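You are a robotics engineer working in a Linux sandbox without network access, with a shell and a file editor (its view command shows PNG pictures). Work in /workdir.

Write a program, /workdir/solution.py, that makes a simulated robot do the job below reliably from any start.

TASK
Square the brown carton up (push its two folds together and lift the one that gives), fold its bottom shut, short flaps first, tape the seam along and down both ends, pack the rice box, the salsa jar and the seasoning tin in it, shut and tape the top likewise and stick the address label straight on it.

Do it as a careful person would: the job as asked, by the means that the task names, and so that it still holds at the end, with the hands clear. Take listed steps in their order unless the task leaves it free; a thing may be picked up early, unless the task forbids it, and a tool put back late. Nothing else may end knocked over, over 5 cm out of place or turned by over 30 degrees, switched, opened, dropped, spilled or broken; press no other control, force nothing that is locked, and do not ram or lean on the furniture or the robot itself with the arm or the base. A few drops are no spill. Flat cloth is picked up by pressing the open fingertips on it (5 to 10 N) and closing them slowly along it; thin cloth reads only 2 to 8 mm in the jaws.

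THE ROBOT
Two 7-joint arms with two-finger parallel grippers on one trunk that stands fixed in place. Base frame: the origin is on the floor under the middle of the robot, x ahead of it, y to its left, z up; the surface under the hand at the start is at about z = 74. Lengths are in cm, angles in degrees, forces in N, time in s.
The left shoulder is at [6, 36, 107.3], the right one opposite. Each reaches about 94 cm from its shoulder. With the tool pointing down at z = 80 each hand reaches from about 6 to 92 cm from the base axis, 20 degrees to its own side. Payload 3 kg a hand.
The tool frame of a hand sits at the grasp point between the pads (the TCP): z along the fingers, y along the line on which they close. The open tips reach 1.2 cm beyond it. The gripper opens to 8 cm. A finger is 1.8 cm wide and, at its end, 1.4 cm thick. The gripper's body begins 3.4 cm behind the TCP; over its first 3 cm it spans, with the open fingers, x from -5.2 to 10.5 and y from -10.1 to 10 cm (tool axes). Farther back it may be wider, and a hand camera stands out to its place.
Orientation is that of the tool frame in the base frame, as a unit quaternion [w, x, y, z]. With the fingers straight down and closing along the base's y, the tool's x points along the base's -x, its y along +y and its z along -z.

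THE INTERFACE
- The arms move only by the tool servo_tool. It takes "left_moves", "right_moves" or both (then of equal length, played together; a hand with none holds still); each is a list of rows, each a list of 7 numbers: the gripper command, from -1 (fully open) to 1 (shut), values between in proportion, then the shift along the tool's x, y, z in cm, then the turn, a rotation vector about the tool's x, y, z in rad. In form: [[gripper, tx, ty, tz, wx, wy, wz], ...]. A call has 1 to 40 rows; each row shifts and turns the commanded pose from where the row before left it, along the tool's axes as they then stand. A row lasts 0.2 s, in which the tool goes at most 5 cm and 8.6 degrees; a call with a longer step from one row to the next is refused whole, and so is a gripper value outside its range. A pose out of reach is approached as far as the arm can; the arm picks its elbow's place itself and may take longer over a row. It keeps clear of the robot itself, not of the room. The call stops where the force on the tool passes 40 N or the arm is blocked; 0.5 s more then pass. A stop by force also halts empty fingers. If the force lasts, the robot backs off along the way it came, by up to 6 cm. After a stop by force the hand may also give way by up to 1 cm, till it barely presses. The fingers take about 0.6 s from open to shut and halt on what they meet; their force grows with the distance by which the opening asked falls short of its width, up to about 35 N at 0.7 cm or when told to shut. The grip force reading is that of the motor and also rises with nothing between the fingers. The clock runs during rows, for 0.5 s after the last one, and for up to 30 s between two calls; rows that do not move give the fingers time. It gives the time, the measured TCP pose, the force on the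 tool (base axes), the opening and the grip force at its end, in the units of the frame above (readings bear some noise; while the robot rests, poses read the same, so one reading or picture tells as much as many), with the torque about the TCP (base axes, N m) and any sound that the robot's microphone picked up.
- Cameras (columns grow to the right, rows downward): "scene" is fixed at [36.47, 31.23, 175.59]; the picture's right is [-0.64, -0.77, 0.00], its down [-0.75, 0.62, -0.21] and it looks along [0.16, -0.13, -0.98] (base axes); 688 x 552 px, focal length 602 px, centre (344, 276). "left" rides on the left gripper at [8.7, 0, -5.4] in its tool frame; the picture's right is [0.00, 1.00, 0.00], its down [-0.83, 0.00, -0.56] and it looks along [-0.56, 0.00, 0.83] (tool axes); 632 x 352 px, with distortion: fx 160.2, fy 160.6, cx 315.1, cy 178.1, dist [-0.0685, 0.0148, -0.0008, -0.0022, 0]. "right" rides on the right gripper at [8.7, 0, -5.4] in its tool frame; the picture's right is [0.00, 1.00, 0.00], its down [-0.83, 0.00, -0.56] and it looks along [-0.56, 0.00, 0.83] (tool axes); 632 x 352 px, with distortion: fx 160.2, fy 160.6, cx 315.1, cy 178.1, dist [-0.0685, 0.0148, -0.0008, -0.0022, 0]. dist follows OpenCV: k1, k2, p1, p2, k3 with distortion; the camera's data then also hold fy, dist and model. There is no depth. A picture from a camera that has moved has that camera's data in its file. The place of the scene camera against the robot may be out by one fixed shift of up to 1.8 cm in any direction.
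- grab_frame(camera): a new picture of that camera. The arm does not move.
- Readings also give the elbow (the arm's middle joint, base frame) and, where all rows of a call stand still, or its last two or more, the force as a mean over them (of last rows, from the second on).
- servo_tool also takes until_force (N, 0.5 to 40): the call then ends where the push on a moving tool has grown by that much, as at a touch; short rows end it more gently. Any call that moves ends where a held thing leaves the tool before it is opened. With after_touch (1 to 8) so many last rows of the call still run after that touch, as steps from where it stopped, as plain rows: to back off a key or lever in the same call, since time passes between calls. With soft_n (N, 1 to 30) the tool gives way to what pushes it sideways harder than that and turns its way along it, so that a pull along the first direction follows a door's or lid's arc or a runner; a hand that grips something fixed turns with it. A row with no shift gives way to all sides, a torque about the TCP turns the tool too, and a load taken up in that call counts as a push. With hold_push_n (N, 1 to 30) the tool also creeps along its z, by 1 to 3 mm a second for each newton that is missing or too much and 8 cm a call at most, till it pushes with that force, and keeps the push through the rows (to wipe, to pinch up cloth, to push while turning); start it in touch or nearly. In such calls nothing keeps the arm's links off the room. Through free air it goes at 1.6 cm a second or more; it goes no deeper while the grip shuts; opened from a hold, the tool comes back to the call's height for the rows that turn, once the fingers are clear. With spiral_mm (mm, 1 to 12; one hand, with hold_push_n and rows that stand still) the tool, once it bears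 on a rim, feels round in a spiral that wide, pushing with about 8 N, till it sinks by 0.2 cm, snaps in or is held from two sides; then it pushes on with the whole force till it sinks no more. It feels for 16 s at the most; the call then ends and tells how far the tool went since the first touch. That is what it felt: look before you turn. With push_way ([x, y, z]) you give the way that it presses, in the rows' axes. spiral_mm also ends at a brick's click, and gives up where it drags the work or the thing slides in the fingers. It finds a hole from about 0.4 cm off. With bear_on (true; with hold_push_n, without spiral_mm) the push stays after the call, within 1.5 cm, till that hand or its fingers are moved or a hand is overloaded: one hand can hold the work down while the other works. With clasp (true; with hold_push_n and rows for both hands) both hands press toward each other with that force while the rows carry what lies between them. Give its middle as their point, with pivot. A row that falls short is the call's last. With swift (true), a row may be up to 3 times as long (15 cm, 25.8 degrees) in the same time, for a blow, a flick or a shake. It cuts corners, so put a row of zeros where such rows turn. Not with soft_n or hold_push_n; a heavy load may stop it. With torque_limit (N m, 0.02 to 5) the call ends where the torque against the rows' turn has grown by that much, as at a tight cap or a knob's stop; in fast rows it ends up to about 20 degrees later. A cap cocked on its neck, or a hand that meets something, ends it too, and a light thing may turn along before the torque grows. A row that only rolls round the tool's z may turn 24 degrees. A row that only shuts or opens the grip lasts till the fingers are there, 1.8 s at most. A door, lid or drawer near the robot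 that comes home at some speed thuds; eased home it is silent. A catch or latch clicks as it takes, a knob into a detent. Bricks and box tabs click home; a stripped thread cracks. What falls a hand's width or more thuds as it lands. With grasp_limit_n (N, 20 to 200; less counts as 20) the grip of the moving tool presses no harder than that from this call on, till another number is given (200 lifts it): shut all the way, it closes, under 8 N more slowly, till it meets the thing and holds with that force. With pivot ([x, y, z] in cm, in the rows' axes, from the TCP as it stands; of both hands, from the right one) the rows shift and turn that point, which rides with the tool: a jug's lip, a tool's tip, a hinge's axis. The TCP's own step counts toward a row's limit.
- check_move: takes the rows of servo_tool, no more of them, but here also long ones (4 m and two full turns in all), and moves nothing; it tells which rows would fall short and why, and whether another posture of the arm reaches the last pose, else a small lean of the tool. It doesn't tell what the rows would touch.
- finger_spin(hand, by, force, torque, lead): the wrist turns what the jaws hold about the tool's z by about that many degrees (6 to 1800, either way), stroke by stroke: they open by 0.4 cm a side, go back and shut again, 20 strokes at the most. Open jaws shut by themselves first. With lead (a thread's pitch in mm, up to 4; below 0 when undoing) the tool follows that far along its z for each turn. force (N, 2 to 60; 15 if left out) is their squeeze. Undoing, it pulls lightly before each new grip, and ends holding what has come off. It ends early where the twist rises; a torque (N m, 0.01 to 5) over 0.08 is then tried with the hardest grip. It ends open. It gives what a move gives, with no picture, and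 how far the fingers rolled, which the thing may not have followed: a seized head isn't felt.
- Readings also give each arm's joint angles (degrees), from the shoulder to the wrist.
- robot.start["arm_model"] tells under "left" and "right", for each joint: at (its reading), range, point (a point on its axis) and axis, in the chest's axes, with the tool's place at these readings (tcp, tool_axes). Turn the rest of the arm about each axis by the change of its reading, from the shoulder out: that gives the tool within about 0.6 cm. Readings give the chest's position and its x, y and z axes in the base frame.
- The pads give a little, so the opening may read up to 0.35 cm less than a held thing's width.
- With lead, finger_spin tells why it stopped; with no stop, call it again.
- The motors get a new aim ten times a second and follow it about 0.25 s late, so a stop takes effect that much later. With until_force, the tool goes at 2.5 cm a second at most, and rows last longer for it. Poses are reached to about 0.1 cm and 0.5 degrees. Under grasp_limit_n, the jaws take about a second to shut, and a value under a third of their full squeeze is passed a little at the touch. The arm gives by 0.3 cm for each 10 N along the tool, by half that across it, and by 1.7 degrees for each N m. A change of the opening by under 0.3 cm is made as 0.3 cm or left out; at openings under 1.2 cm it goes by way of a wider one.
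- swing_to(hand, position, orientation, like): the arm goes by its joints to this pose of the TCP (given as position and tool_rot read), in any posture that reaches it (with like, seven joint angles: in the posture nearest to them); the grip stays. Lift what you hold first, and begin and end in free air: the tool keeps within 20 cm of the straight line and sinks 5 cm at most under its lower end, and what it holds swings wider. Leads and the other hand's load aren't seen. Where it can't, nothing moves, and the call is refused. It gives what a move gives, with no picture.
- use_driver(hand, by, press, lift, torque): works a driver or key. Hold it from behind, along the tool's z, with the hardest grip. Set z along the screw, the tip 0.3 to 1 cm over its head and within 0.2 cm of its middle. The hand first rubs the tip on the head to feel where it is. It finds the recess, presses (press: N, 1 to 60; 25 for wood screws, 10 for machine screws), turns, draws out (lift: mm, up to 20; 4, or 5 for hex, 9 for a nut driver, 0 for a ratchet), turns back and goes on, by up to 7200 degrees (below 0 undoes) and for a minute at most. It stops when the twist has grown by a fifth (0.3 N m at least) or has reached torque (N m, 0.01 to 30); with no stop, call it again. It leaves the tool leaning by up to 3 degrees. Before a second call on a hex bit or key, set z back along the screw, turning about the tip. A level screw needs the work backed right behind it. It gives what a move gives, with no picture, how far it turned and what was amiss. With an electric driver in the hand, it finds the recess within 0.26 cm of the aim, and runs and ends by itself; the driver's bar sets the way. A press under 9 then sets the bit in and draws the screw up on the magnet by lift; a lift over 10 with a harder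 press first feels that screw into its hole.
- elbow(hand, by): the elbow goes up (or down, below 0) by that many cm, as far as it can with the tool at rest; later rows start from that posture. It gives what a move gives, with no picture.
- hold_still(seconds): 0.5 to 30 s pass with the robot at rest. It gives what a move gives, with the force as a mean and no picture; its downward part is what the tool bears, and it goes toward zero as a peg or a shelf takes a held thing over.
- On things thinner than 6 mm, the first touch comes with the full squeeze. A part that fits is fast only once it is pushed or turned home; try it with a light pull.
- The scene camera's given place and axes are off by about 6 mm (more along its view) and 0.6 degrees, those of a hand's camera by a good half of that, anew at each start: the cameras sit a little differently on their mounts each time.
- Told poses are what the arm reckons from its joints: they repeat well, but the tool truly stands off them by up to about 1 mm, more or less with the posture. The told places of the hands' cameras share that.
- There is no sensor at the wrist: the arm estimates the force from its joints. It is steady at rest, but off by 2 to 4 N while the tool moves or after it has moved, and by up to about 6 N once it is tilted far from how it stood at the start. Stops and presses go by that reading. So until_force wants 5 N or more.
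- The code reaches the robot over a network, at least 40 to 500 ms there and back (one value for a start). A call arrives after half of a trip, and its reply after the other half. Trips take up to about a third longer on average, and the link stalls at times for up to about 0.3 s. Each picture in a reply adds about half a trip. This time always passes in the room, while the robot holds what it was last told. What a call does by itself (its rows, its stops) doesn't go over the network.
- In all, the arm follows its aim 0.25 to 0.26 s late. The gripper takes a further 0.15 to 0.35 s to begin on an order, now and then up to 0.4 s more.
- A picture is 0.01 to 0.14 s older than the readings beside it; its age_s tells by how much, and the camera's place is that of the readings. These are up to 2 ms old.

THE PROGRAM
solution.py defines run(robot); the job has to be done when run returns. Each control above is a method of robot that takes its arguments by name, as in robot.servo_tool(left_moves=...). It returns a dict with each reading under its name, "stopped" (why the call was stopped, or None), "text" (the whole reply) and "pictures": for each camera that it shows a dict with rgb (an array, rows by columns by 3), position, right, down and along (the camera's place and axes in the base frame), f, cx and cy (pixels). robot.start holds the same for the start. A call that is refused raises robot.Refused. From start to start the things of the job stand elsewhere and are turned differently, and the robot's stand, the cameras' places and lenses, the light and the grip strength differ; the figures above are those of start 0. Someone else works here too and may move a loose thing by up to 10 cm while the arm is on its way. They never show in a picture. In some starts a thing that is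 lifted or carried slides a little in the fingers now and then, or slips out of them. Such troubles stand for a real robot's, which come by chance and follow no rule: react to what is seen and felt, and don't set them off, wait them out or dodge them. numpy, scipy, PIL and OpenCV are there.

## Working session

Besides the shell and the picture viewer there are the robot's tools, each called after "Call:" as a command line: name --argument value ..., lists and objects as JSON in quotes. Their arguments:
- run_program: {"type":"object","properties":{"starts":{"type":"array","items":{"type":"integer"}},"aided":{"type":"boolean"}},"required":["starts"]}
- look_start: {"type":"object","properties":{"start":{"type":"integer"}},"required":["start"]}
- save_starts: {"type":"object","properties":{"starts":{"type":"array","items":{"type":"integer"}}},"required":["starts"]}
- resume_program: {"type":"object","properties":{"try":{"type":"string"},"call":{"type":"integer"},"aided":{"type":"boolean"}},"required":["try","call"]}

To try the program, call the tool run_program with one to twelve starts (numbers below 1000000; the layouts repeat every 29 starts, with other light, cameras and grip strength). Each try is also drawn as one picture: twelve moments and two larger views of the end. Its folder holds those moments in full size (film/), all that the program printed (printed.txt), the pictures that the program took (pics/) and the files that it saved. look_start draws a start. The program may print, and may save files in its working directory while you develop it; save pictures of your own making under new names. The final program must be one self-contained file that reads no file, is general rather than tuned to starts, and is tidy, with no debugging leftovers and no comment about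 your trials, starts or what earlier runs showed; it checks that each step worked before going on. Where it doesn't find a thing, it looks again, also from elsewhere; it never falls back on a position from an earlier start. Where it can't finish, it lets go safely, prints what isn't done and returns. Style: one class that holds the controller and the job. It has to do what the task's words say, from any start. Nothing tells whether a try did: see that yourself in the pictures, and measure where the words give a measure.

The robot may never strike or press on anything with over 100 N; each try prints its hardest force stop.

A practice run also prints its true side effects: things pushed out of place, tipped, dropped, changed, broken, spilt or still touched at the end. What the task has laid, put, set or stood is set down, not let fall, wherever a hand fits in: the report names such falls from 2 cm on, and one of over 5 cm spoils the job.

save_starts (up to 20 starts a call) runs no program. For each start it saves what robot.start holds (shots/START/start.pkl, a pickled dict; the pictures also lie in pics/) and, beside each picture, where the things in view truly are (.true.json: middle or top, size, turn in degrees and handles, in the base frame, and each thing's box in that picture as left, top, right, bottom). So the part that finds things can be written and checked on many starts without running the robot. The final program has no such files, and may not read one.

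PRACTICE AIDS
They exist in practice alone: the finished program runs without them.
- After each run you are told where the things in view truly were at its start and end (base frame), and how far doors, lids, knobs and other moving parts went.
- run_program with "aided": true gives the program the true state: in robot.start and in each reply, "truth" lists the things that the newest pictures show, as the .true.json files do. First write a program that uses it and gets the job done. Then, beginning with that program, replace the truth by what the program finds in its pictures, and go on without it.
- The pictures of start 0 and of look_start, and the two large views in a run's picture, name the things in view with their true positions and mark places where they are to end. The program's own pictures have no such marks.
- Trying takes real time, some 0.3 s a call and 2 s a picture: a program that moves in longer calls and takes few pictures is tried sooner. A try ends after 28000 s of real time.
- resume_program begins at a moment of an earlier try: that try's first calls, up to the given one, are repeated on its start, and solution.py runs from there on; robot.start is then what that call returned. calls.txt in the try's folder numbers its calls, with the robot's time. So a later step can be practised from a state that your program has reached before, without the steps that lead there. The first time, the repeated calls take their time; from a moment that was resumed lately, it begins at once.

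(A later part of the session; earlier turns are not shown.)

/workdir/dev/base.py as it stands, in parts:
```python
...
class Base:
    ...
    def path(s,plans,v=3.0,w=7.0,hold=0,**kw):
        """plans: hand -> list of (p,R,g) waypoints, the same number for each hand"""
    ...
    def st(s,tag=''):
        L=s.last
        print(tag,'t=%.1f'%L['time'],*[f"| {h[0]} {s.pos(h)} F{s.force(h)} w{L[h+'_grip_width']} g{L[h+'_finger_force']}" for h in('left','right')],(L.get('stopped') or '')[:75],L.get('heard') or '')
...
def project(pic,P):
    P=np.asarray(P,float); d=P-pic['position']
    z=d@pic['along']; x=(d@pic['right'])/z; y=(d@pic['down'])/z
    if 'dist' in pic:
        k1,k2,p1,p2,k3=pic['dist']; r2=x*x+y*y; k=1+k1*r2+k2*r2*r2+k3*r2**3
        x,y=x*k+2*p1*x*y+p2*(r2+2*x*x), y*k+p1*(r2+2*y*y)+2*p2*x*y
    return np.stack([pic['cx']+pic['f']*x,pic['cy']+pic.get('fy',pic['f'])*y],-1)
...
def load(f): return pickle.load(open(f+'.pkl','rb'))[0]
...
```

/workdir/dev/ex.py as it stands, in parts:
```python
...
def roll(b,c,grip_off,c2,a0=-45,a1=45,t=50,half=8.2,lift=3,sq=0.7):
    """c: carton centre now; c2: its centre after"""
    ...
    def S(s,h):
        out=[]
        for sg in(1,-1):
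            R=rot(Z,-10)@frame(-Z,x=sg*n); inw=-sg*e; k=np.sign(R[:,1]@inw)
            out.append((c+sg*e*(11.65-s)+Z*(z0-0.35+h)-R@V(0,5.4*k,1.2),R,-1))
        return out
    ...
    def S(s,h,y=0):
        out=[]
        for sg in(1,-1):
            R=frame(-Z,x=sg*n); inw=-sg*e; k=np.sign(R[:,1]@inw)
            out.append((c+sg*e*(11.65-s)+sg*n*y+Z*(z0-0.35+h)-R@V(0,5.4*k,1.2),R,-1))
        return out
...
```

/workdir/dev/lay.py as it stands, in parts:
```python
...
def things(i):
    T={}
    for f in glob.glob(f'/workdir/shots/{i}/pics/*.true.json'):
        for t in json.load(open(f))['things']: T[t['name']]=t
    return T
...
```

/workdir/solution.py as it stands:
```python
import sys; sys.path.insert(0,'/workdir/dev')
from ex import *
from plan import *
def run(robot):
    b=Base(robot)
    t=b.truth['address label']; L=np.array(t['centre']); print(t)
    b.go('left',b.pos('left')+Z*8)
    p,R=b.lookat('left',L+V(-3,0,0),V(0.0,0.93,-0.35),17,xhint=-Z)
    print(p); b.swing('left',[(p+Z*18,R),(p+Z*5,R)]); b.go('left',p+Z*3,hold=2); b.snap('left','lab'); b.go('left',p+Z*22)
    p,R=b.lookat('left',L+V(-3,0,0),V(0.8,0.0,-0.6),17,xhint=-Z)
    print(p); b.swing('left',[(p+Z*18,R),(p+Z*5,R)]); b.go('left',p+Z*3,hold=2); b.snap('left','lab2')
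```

View /tmp/m.png

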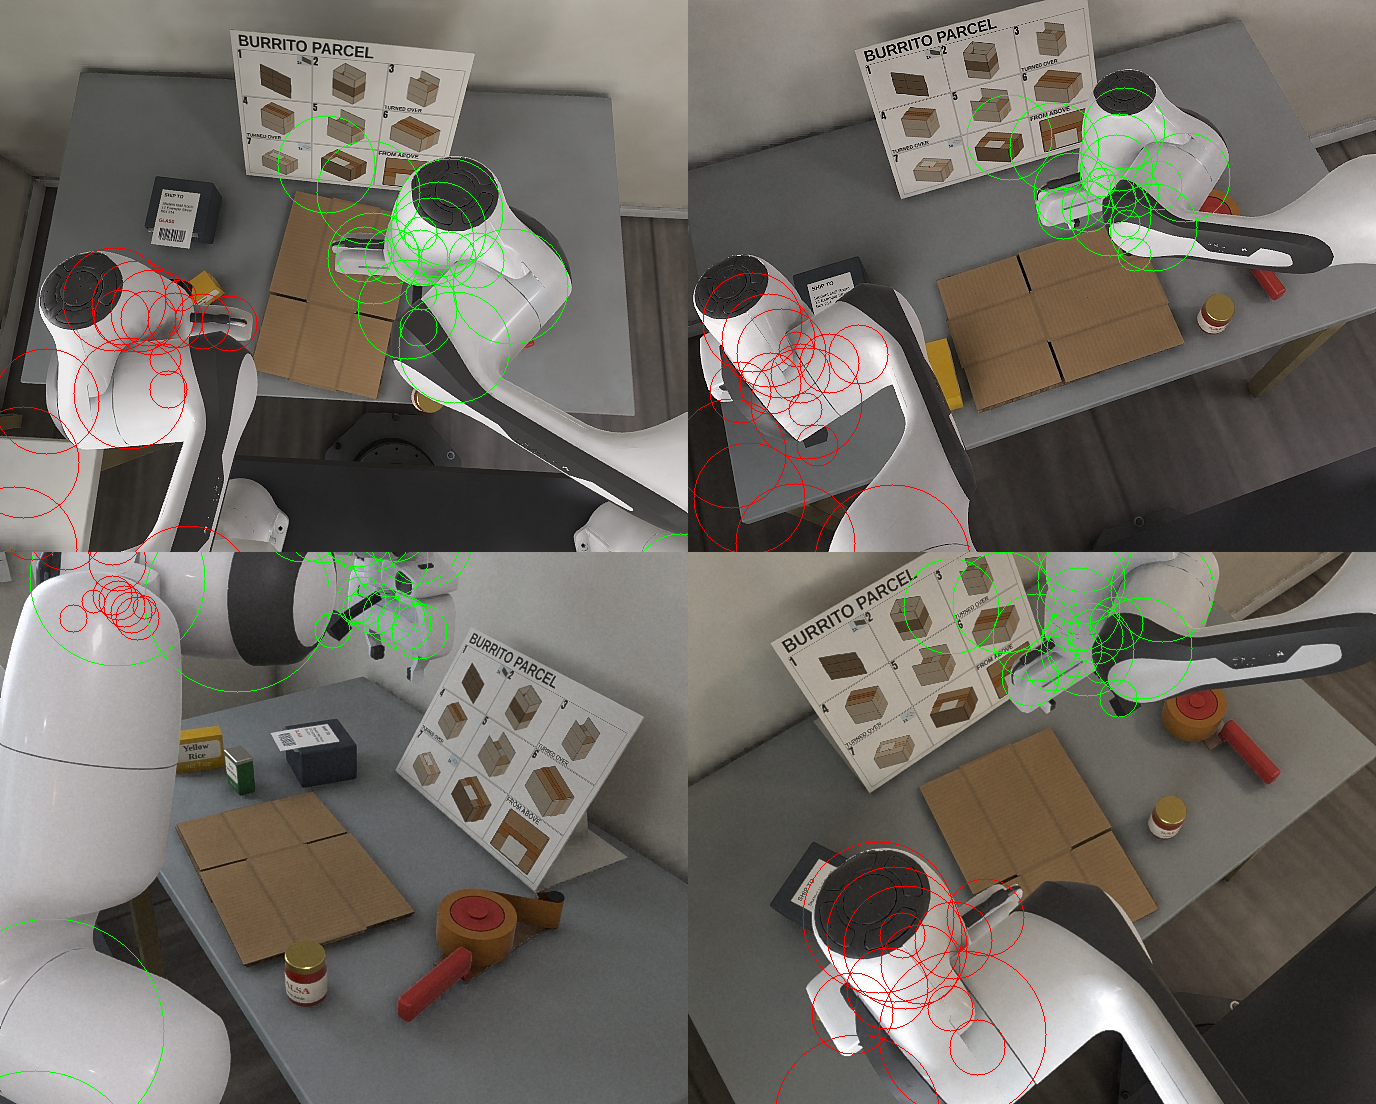

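```bash
cd /workdir
python - <<'E'
import sys; sys.path.insert(0,'/workdir/dev')
from lay import *
print({tuple(t['foot_top_z']) for i in range(29) for n,t in things(i).items() if n in('salsa jar','rice box','seasoning tin')},{tuple(t['size']) for i in range(29) for n,t in things(i).items() if 'size' in t})
print({n for i in range(29) for n in things(i) if 'carton' not in n})
print([ (i,t) for i in (3,27) for n,t in things(i).items() if 'carton' not in n and n not in ('salsa jar','rice box','seasoning tin','leaflet','address label','label feeder','red tape gun')])
E
mkdir -p src
cat > src/a_head.py <<'E'
"""Erect a carton, tape its bottom, pack it, tape its top and label it.

Lengths are in cm and angles in degrees. A pose is a 4 x 4 matrix, a way is a list of poses, and
a place is (x, y, yaw) on the table.
"""
import itertools

import cv2
import numpy as np
from scipy.spatial import ConvexHull
from scipy.spatial.transform import Rotation

HANDS = ("left", "right")
SIDE = {"left": 1, "right": -1}
OTHER = {"left": "right", "right": "left"}
X, Y, Z = np.eye(3)
TABLE = 74.0
HIGH = 110.0            # a hand at this height is above everything on the table
TIP = 1.2               # the fingertips reach this far beyond the TCP
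OPEN = 8.0
UNFIT = 20.0            # a plan that costs this much cannot be carried out


def shift(x=0.0, y=0.0, z=0.0):
    pose = np.eye(4)
    pose[:3, 3] = x, y, z
    return pose


def turn(axis, angle):
    pose = np.eye(4)
    pose[:3, :3] = Rotation.from_rotvec(np.asarray(axis) * np.radians(angle)).as_matrix()
    return pose


def frame(place, z=TABLE):
    return shift(place[0], place[1], z) @ turn(Z, place[2])


def pointing(fingers, camera):
    """The tool's orientation with its fingers and its camera's side along these unit vectors."""
    pose = np.eye(4)
    pose[:3, :3] = np.column_stack([camera, np.cross(fingers, camera), fingers])
    return pose


def at_height(pose, z):
    return shift(z=z - pose[2, 3]) @ pose


def apply(pose, points):
    return np.asarray(points) @ np.swapaxes(pose[..., :3, :3], -1, -2) + pose[..., None, :3, 3]


def wrap(angle, period=360):
    return (angle + period / 2) % period - period / 2


def sin(angle):
    return np.sin(np.radians(angle))


def cos(angle):
    return np.cos(np.radians(angle))


def stretch(ways, step, angle):
    """Fill in ways that are played together, so that no step or turn is longer than given."""
    filled = {hand: [way[0]] for hand, way in ways.items()}
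    for ends in zip(*(zip(way, way[1:]) for way in ways.values())):
        moves = [(b[:3, 3] - a[:3, 3], Rotation.from_matrix(a[:3, :3].T @ b[:3, :3]).as_rotvec())
                 for a, b in ends]
        count = int(np.ceil(max(max(np.linalg.norm(move) / step, np.degrees(np.linalg.norm(spin)) / angle)
                                for move, spin in moves) - 1e-6)) or 1
        shares = np.arange(1, count + 1)[:, None] / count
        for way, (a, _), (move, spin) in zip(filled.values(), ends, moves):
            poses = np.tile(a, (count, 1, 1))
            poses[:, :3, 3] += shares * move
            poses[:, :3, :3] = a[:3, :3] @ Rotation.from_rotvec(shares * spin).as_matrix()
            way.extend(poses)
    return {hand: np.array(way) for hand, way in filled.items()}


def block(pose, low, high):
    """An obstacle: a box between two corners in the axes of a pose."""
    low, high = np.array(low, float), np.array(high, float)
    return np.linalg.inv(pose @ shift(*(low + high) / 2)), (high - low) / 2


def clearance(balls, blocks):
    """The gap between each ball (x, y, z, radius) and the nearest block."""
    gap = np.full(balls.shape[:-1], 99.0)
    for inverse, half in blocks:
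        out = np.abs(balls[..., :3] @ inverse[:3, :3].T + inverse[:3, 3]) - half
        gap = np.minimum(gap, np.linalg.norm(np.maximum(out, 0), axis=-1) + np.minimum(out.max(-1), 0))
    return gap - balls[..., 3]


def crowding(gap, wanted):
    """A cost that rises as a gap falls below the wanted one, and rules out an overlap."""
    return 4 * np.clip(1 - gap / wanted, 0, None) ** 2 + UNFIT * (gap < 0)


def hand_balls(poses, opening=OPEN):
    """Balls that fill the gripper, its camera and the wrist at each of the poses."""
    balls = [(0, y, z, radius) for y in np.linspace(-8.1, 8.1, 7) for z, radius in ((-5.5, 2.1), (-9, 2.5))]
    balls += [(-3.5, 0, -6.5, 1.9), (8.9, 0, -6.8, 2.0), (5, 0, -9, 1.4),
              (0, 0, -14, 4.6), (0, 0, -19, 4.8), (0, 0, -24, 4.8)]
    for side in (1, -1):
        balls += [(0, side * (opening / 2 + out), z, radius)
                  for out, z, radius in ((0.6, 0.3, 0.9), (0.8, -1.0, 0.95), (1.5, -2.4, 1.2))]
    return placed(np.asarray(poses), np.array(balls))


def placed(poses, balls):
    centres = apply(poses, balls[:, :3])
    return np.concatenate([centres, np.broadcast_to(balls[:, 3:], centres.shape[:-1] + (1,))], -1)

E
cat > src/c_motion.py <<'E'

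class Packer:
    """The controller of the two arms, and the job."""

    def __init__(self, robot):
        self.robot = robot
        self.reading = robot.start
        self.sounds = []
        self.arms = {hand: self.arm_model(hand) for hand in HANDS}
        self.aim = {hand: self.pose(hand) for hand in HANDS}
        self.opening = {hand: OPEN for hand in HANDS}
        self.places = {}
        self.prepare()

    # Readings

    def note(self, reply):
        if "left_position" in reply:
            self.reading = reply
        self.sounds += [line for line in reply.get("text", "").splitlines() if line.startswith("heard")]
        return reply

    def pose(self, hand):
        pose = shift(*self.reading[hand + "_position"])
        pose[:3, :3] = Rotation.from_quat(np.roll(self.reading[hand + "_tool_rot"], -1)).as_matrix()
        return pose

    def force(self, hand):
        return np.array(self.reading[hand + "_force"])

    def width(self, hand):
        return self.reading[hand + "_grip_width"]

    def joints(self, hand):
        return np.array(self.reading[hand + "_joint angles"], float)

    # Kinematics, for many postures at once

    def arm_model(self, hand):
        start = self.robot.start
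        model = start["arm_model"][hand]
        chest = shift(*start["chest position"])
        chest[:3, :3] = np.array(start["chest axes"]).T
        tool = shift(*model["tcp"])
        tool[:3, :3] = Rotation.from_matrix(np.array(model["tool_axes"]).T).as_matrix()
        axes = np.array(model["axis"]) @ chest[:3, :3].T
        axes /= np.linalg.norm(axes, axis=1, keepdims=True)
        return {"zero": np.array(model["at"]), "range": np.array(model["range"]).T, "axes": axes,
                "points": apply(chest, model["point"]), "tool": chest @ tool,
                "cross": np.cross(np.eye(3), axes[:, None])}

    def forward(self, hand, postures):
        """The tool's poses, and a point on each joint's axis and that axis."""
        arm = self.arms[hand]
        angles = (postures - arm["zero"])[:, :, None, None]
        steps = np.eye(3) + sin(angles) * arm["cross"] + (1 - cos(angles)) * (arm["cross"] @ arm["cross"])
        link = np.tile(np.eye(4), (len(postures), 1, 1))
        points, axes = np.empty((2, len(postures), 7, 3))
        for i in range(7):
            points[:, i] = link[:, :3, :3] @ arm["points"][i] + link[:, :3, 3]
            axes[:, i] = link[:, :3, :3] @ arm["axes"][i]
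            link[:, :3, :3] = link[:, :3, :3] @ steps[:, i]
            link[:, :3, 3] = points[:, i] - link[:, :3, :3] @ arm["points"][i]
        return link @ arm["tool"], points, axes

    def inverse(self, hand, postures, goal, rounds=4):
        """Move the postures to a pose by the least turn of the joints, as the robot does."""
        for left in range(rounds, -1, -1):
            tool, points, axes = self.forward(hand, postures)
            spin = Rotation.from_matrix(goal[:3, :3] @ tool[:, :3, :3].transpose(0, 2, 1)).as_rotvec()
            error = np.c_[(goal[:3, 3] - tool[:, :3, 3]) / 100, spin]
            miss = np.linalg.norm(error, axis=1)
            if not left or miss.max() < 1e-3:
                return postures, miss
            jacobian = np.concatenate([np.cross(axes, tool[:, None, :3, 3] - points) / 100, axes], 2)
            square = jacobian.transpose(0, 2, 1) @ jacobian + 1e-4 * np.eye(6)
            change = (jacobian @ np.linalg.solve(square, error[..., None]))[..., 0]
            change *= np.minimum(1, 0.4 / (np.abs(change).max(1, keepdims=True) + 1e-9))
            postures = np.clip(postures + np.degrees(change), *self.arms[hand]["range"])

    def arm_balls(self, hand, postures):
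        """Balls that fill an arm from the shoulder to the wrist; the forearm bulges to one side."""
        tool, points, axes = self.forward(hand, postures.reshape(-1, 7))
        shoulder, elbow, wrist = points[:, 1], points[:, 3], points[:, 4]
        upper, fore, bulge = (-SIDE[hand] * axes[:, i] for i in (2, 4, 5))
        balls = [(shoulder + upper * length, 7.5) for length in (-10, 0, 12, 24)]
        balls += [(elbow + axes[:, 3] * out, 6.3) for out in (-5, 5)]
        balls += [(wrist - fore * back + bulge * out, radius) for back, out, radius in (
            (27, 0, 6.2), (19, 3, 5.8), (13, 8, 3.8), (7, 9, 3.8), (0, 7, 5.2), (0, 0, 5.2))]
        balls += [(tool[:, :3, 3] - tool[:, :3, 2] * back, 4.7) for back in (17, 24)]
        balls = np.stack([np.c_[centre, np.full(len(centre), radius)] for centre, radius in balls], 1)
        return balls.reshape(postures.shape[:-1] + balls.shape[1:])

    def robot_balls(self, hand):
        return np.r_[self.arm_balls(hand, self.joints(hand)), hand_balls(self.pose(hand), self.width(hand))]

    # Planning

    def seeds(self, hand, pose):
        """A spread of postures that reach a pose."""
        postures = np.random.default_rng(0).uniform((-100, -60, -100, 40, -130, -20, -170),
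                                                    (100, 70, 100, 160, 130, 160, 100), (90, 7))
        postures, miss = self.inverse(hand, postures, pose, 25)
        postures = postures[miss < 3e-3]
        return postures[np.unique(np.round(postures / 20), axis=0, return_index=True)[1]]

    def rate(self, hand, postures, way, blocks):
        """Follow a filled way from each posture; give the costs and the joints along it."""
        track, worst = [], np.zeros(len(postures))
        for pose in way:
            postures, miss = self.inverse(hand, postures, pose)
            track.append(postures)
            worst = np.maximum(worst, miss)
        track = np.stack(track, 1)
        low, high = self.arms[hand]["range"]
        margin = np.minimum(track - low, high - track)
        margin[..., 3] = np.minimum(track[..., 3] - 26, 180 - track[..., 3])
        balls = self.arm_balls(hand, track)[:, :, 4:]
        gap = np.minimum(clearance(balls, blocks), balls[..., 2] - balls[..., 3] - TABLE)
        cost = 3 * (np.clip(1 - margin / 22, 0, None) ** 2).sum(-1) + crowding(gap.min(-1), 3)
        cost += 0.5 * (np.clip(36 - SIDE[hand] * balls[:, :, :2, 1].mean(-1), 0, None) / 30) ** 2
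        cost += 0.5 * (np.clip(130 - balls[:, :, :2, 2].mean(-1), 0, None) / 25) ** 2
        return cost.max(1) + np.where(worst > 5e-3, UNFIT + 100 * worst, 0), track

    def postures(self, hand, way, blocks, transit):
        """The best postures in which to begin a way: (cost, joints along the way, straight there)."""
        seeds = self.seeds(hand, way[0])
        if not len(seeds):
            return []
        penalty = np.full(len(seeds), 0.0)
        if transit:
            now, others = self.joints(hand), self.obstacles()
            sweep = now + np.linspace(0, 1, 12)[:, None] * (seeds[:, None] - now)
            tools = self.forward(hand, sweep.reshape(-1, 7))[0].reshape(len(seeds), -1, 4, 4)
            balls = np.concatenate([hand_balls(tools), self.arm_balls(hand, sweep)[:, :, 4:]], 2)
            penalty = 0.3 + np.abs(seeds - now).max(1) / 400 + crowding(clearance(balls, others).min((1, 2)), 4) / 4
            lead = stretch({hand: [self.aim[hand], way[0]]}, 5, 12)[hand]
            cost, track = self.rate(hand, now[None], lead, others)
            cost += crowding(clearance(hand_balls(lead), others).min(), 2)
            seeds, penalty = np.r_[track[:, -1], seeds], np.r_[np.maximum(cost - 1.5, 0), penalty]
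        cost, track = self.rate(hand, seeds, way, blocks)
        cost += penalty
        return [(cost[i], track[i], transit and i == 0) for i in np.argsort(cost)[:8]]

    def plan(self, ways, blocks, transit=True):
        """Choose the arms' postures for ways played together: [(cost, {hand: option})], best first."""
        ways = stretch(ways, 6, 14)
        options = {hand: self.postures(hand, way, blocks, transit) for hand, way in ways.items()}
        balls = {hand: [self.arm_balls(hand, track)[:, 2:] for _, track, _ in options[hand]] for hand in ways}
        plans = []
        for choice in itertools.product(*(range(len(options[hand])) for hand in ways)):
            chosen = {hand: options[hand][i] for hand, i in zip(ways, choice)}
            bodies = [balls[hand][i] for hand, i in zip(ways, choice)]
            if len(bodies) == 1 and transit:
                bodies.append(self.robot_balls(OTHER[next(iter(ways))])[None])
            cost = sum(option[0] for option in chosen.values())
            if len(bodies) == 2:
                a, b = bodies[0][:, :, None], bodies[1][:, None]
                gap = (np.linalg.norm(a[..., :3] - b[..., :3], axis=-1) - a[..., 3] - b[..., 3]).min()
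                cost += crowding(gap + 1, 7)
            plans.append((cost, chosen))
        return sorted(plans, key=lambda plan: plan[0]) or [(10 * UNFIT, {})]

    # Motion

    def move(self, ways, step=4.0, angle=8.0, rest=0, **options):
        """Play ways from the commanded poses on. A step is made in 0.2 s."""
        ways = stretch({hand: [self.aim[hand], *way] for hand, way in ways.items()}, step, angle)
        rows = {}
        for hand, way in ways.items():
            steps = np.linalg.inv(way[:-1]) @ way[1:]
            steps = np.c_[steps[:, :3, 3], Rotation.from_matrix(steps[:, :3, :3]).as_rotvec()]
            steps = np.r_[steps, np.zeros((rest, 6))]
            rows[hand + "_moves"] = np.c_[np.full(len(steps), 1 - 2 * self.opening[hand] / OPEN), steps]
        for first in range(0, len(steps), 40):
            part = {name: moves[first:first + 40].tolist() for name, moves in rows.items()}
            stopped = self.note(self.robot.servo_tool(**part, **options))["stopped"]
            if stopped:
                break
        for hand, way in ways.items():
            off = np.linalg.inv(way[-1]) @ self.pose(hand)
            if not stopped and (np.linalg.norm(off[:3, 3]) > 1.5 or np.trace(off[:3, :3]) < 1 + 2 * cos(6)):
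                stopped = f"the {hand} hand fell short"
        for hand, way in ways.items():
            self.aim[hand] = self.pose(hand) if stopped else way[-1]
        if stopped and "until_force" not in options:
            raise RuntimeError(stopped)
        return stopped

    def go(self, hand, *way, **options):
        return self.move({hand: way}, **options)

    def both(self, *pairs, **options):
        return self.move(dict(zip(HANDS, zip(*pairs))), **options)

    def grip(self, hand, opening):
        self.opening[hand] = min(opening, OPEN)
        self.go(hand, self.aim[hand], rest=3)

    def rise(self, *hands):
        low = {hand: [at_height(self.aim[hand], HIGH)] for hand in hands if self.aim[hand][2, 3] < HIGH - 1}
        if low:
            self.move(low)

    def enter(self, ways, blocks):
        """Bring the hands to the high first poses of their ways, in postures that suit the ways."""
        self.rise(*ways)
        refusal = "it is out of reach"
        for cost, chosen in self.plan(ways, blocks)[:12]:
            if cost >= UNFIT:
                break
            try:
                for hand, (_, track, straight) in chosen.items():
                    if not straight:
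                        self.swing(hand, ways[hand][0], track[0])
                rest = {hand: ways[hand][:1] for hand in ways if chosen[hand][2]}
                if rest:
                    self.move(rest)
                return
            except self.robot.Refused as error:
                refusal = str(error)
        raise RuntimeError(refusal)

    def swing(self, hand, pose, posture):
        reply = self.note(self.robot.swing_to(
            hand=hand, position=pose[:3, 3].tolist(), like=posture.tolist(),
            orientation=np.roll(Rotation.from_matrix(pose[:3, :3]).as_quat(), 1).tolist()))
        self.aim[hand] = self.pose(hand) if reply["stopped"] else pose
        if reply["stopped"]:
            raise RuntimeError(reply["stopped"])

E
cat > dev/build.py <<'E'
import sys,glob
s=''.join(open(f).read() for f in sorted(glob.glob('/workdir/src/*.py')))
for a in sys.argv[1:]: s+='\n\n'+open(a).read()
open('/workdir/solution.py','w').write(s.rstrip('\n')+'\n')
E
cat > dev/x_survey.py <<'E'
import pickle,time
CAM=shift(8.7,0,-5.4)
class Dev(Packer):
    def prepare(s): s.T={}; s.n=0; s.log=[]
    def obstacles(s): return [block(frame((t['centre'][0],t['centre'][1],t['yaw'])),(-t['size'][0]/2,-t['size'][1]/2,0),(t['size'][0]/2,t['size'][1]/2,t['foot_top_z'][1]-74)) for n,t in s.T.items() if 'carton' not in n and 'foot_top_z' in t]
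    def snap(s,cam,tag):
        r=s.note(s.robot.grab_frame(camera=cam))
        for t in r.get('truth',[]): s.T[t['name']]=t
        s.log.append(dict(tag=tag,cam=cam,pic=r['pictures'][cam],truth=r.get('truth'),balls={h:s.robot_balls(h) for h in HANDS},pose={h:s.pose(h) for h in HANDS}))
def run(robot):
    s=Dev(robot); t0=time.time()
    for t in robot.start['truth']: s.T[t['name']]=t
    def view(x,y,z,yaw=0,lean=20): return frame((x,y,yaw),z)@turn(Y,lean)@pointing(-Z,-X)@np.linalg.inv(CAM)
    try:
        A=(view(40,38,122),view(40,-14,122)); B=(view(60,36,120,lean=10),view(58,-18,120,lean=10))
        s.enter({h:[A[i],B[i]] for i,h in enumerate(HANDS)},[])
        for h in HANDS: s.snap(h,'A')
        s.both(B)
        for h in HANDS: s.snap(h,'B')
        s.both((view(25,50,122),view(25,-45,122))); s.snap('scene','S')
        for name in('rice box','seasoning tin','address label','salsa jar','red tape gun'):
            t=s.T.get(name)
            if not t: print('no',name); continue
            h='left' if t['centre'][1]>10 else 'right'; c=(t['centre'][0],t['centre'][1],t['yaw'])
            if 'gun' in name: opts=[frame(c,90)@shift(-4,-1.7,0)@pointing(-Z,-X)]
            elif 'label' in name: opts=[frame(c,92)@turn(Z,90)@shift(-5,0,0)@turn(Y,-10)@pointing(-Z,-X)]
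            else: opts=[frame(c,88)@turn(Z,k)@pointing(-Z,-X) for k in range(0,360,90 if 'jar' in name else 180)]
            P=min(opts,key=lambda P:s.plan({h:[at_height(P,HIGH),P]},s.obstacles())[0][0])
            try: s.enter({h:[at_height(P,HIGH),P]},s.obstacles())
            except RuntimeError as e: print(name,e); continue
            s.go(h,at_height(P,100)); s.snap(h,'mid '+name); a=s.T[name]['centre']
            s.go(h,P); s.snap(h,name); print(name,t['centre'],a,s.T[name]['centre'],s.reading['time'])
            s.rise(h)
    finally:
        pickle.dump(s.log,open('log.pkl','wb')); print('real',time.time()-t0)
E
python dev/build.py dev/x_survey.py; python - <<'E'
import sys; sys.path.insert(0,'/workdir')
import solution as S, pickle, numpy as np, time
class R: pass
r=R(); r.start=pickle.load(open('/workdir/shots/5/start.pkl','rb'))
s=S.Dev(r)
for h in S.HANDS:
    print(s.forward(h,s.joints(h)[None])[0][0].round(2), s.pose(h).round(2))
t=time.time(); P=S.frame((50,30,20),110)@S.pointing(-S.Z,-S.X); p=s.plan({'left':[P,S.at_height(P,80)]},[]); print(time.time()-t,[(round(c,2),o['left'][2],o['left'][1][0].round(0)) for c,o in p])
sys.path.insert(0,'/workdir/dev'); import cv2; from base import project
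tiles=[]
for i in(1,5):
    r.start=st=pickle.load(open(f'/workdir/shots/{i}/start.pkl','rb')); pic=st['pictures']['scene']; im=pic['rgb'][:,:,::-1].copy(); s=S.Dev(r)
    for h in S.HANDS:
        for b in s.robot_balls(h):
            d=(b[:3]-pic['position'])@pic['along']
            if d>10: cv2.circle(im,tuple(project(pic,b[:3]).astype(int)),int(b[3]*pic['f']/d),(0,0,255) if h=='left' else (0,255,0),1)
    tiles.append(im)
cv2.imwrite('/tmp/m.png',np.hstack(tiles))
E
```

```text
{(74.0, 81.4), (74.0, 81.0), (74.0, 81.2)} {(22.8, 19.4, 6.0), (5.6, 3.4, 7.4), (30.7, 12.5, 5.8), (23.0, 10.1, 0.4), (11.0, 8.4, 1.8), (12.0, 11.8, 7.5), (10.5, 4.0, 7.2), (7.6, 11.4, 0.0), (42.0, 19.3, 26.5), (5.4, 5.4, 7.0), (21.8, 14.8), (14.0, 5.2, 1.8)}
{'rice box', 'address label', 'seasoning tin', 'tortilla warmer', 'warming stone', 'salsa jar', 'red tape gun', 'leaflet', 'label feeder', 'handle holder'}
[(3, {'name': 'tortilla warmer', 'centre': [13.5, 73.5, 77.0], 'size': [22.8, 19.4, 6.0], 'yaw': 0.0, 'tilt': 0, 'foot_top_z': [74.0, 80.0], 'box': [224, -40, 391, 138]}), (3, {'name': 'handle holder', 'centre': [16.5, 91.0, 74.9], 'size': [11.0, 8.4, 1.8], 'yaw': 0.0, 'tilt': 0, 'foot_top_z': [74.0, 75.8], 'box': [373, 52, 435, 118]}), (3, {'name': 'warming stone', 'centre': [5.0, 93.5, 74.9], 'size': [14.0, 5.2, 1.8], 'yaw': 90.0, 'tilt': 0, 'foot_top_z': [74.0, 75.8], 'box': [387, -27, 502, 31]}), (27, {'name': 'tortilla warmer', 'centre': [8.5, 68.5, 77.0], 'size': [22.8, 19.4, 6.0], 'yaw': 0.0, 'tilt': 0, 'foot_top_z': [74.0, 80.0], 'box': [384, -58, 571, -17]})]
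[[ -1.     0.    -0.    45.79]
 [  0.     1.    -0.    48.85]
 [  0.    -0.    -1.   110.96]
 [  0.     0.     0.     1.  ]] [[ -1.     0.     0.    45.79]
 [  0.     1.     0.    48.87]
 [  0.     0.    -1.   110.96]
 [  0.     0.     0.     1.  ]]
[[ -1.     0.    -0.    58.71]
 [  0.     1.    -0.     4.13]
 [  0.    -0.    -1.   104.7 ]
 [  0.     0.     0.     1.  ]] [[ -1.     0.     0.    58.71]
 [  0.     1.     0.     4.19]
 [  0.     0.    -1.   104.7 ]
 [  0.     0.     0.     1.  ]]
0.03338885307312012 [(np.float64(0.0), np.True_, array([ -9., -20.,  16., 135.,   6.,  65.,  23.])), (np.float64(0.4), np.False_, array([-15., -21.,  20., 135.,   8.,  65.,  21.])), (np.float64(0.4), np.False_, array([ -5., -20.,  12., 135.,   4.,  65.,  24.])), (np.float64(0.41), np.False_, array([ -1., -19.,   8., 135.,   3.,  64.,  25.])), (np.float64(0.41), np.False_, array([-28., -23.,  33., 134.,  13.,  66.,  17.])), (np.float64(0.42), np.False_, array([ 15., -19.,  -7., 135.,  -2.,  64.,  30.])), (np.float64(0.44), np.False_, array([ 27., -20., -18., 135.,  -7.,  65.,  33.])), (np.float64(0.45), np.False_, array([ 30., -21., -21., 135.,  -8.,  65.,  34.]))]
```

View /tmp/m.png

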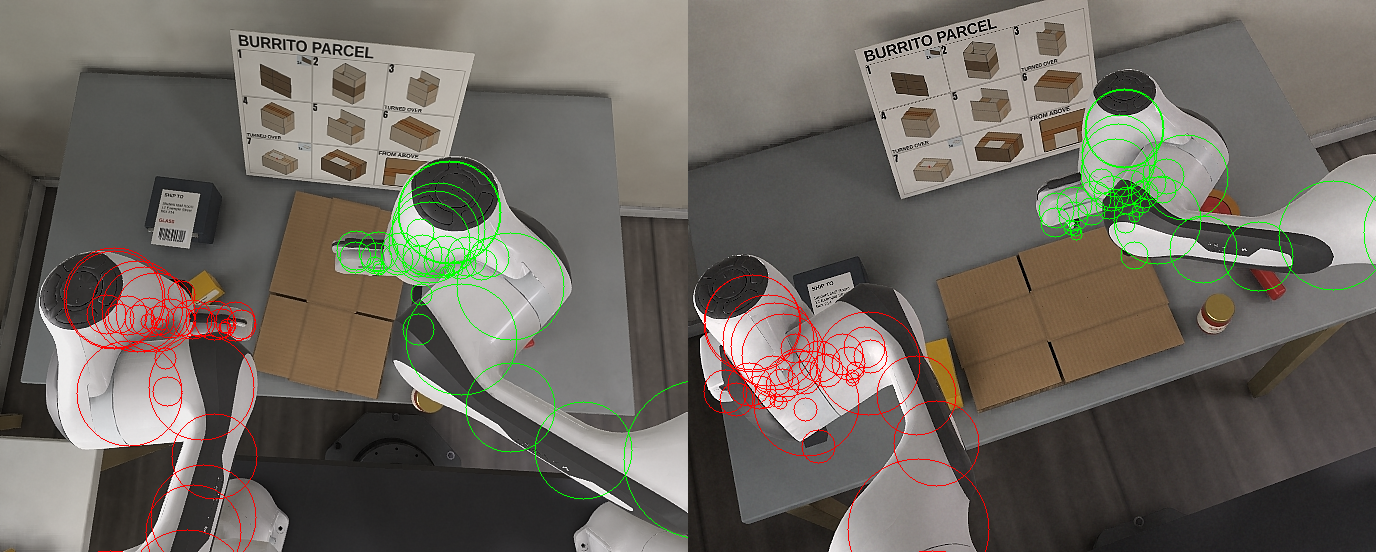

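```bash
cd /workdir; ls; ls src dev runs | head -100
```

```text
dev
pics
runs
shots
solution.py
src
start0
dev:
__pycache__
base.py
build.py
ex.py
f1.py
iktest.py
kin.py
lay.py
mont.py
plan.py
x_survey.py

runs:
003_start0
004_start0
005_start28
006_start28
007_start28
008_start28
009_start28
010_start28
011_start28
012_start28
013_start28
014_start28
015_start28
016_start28
017_start28
018_start28
019_start28
020_start28
021_start28
022_start28
023_start28
024_start28
025_start28
026_start28
027_start28
028_start28
029_start28
030_start28
031_start28
032_start28
033_start28
034_start28
035_start28
036_start28
037_start28
038_start28
039_start28
040_start28
041_start28
042_start25

src:
a_head.py
c_motion.py
```

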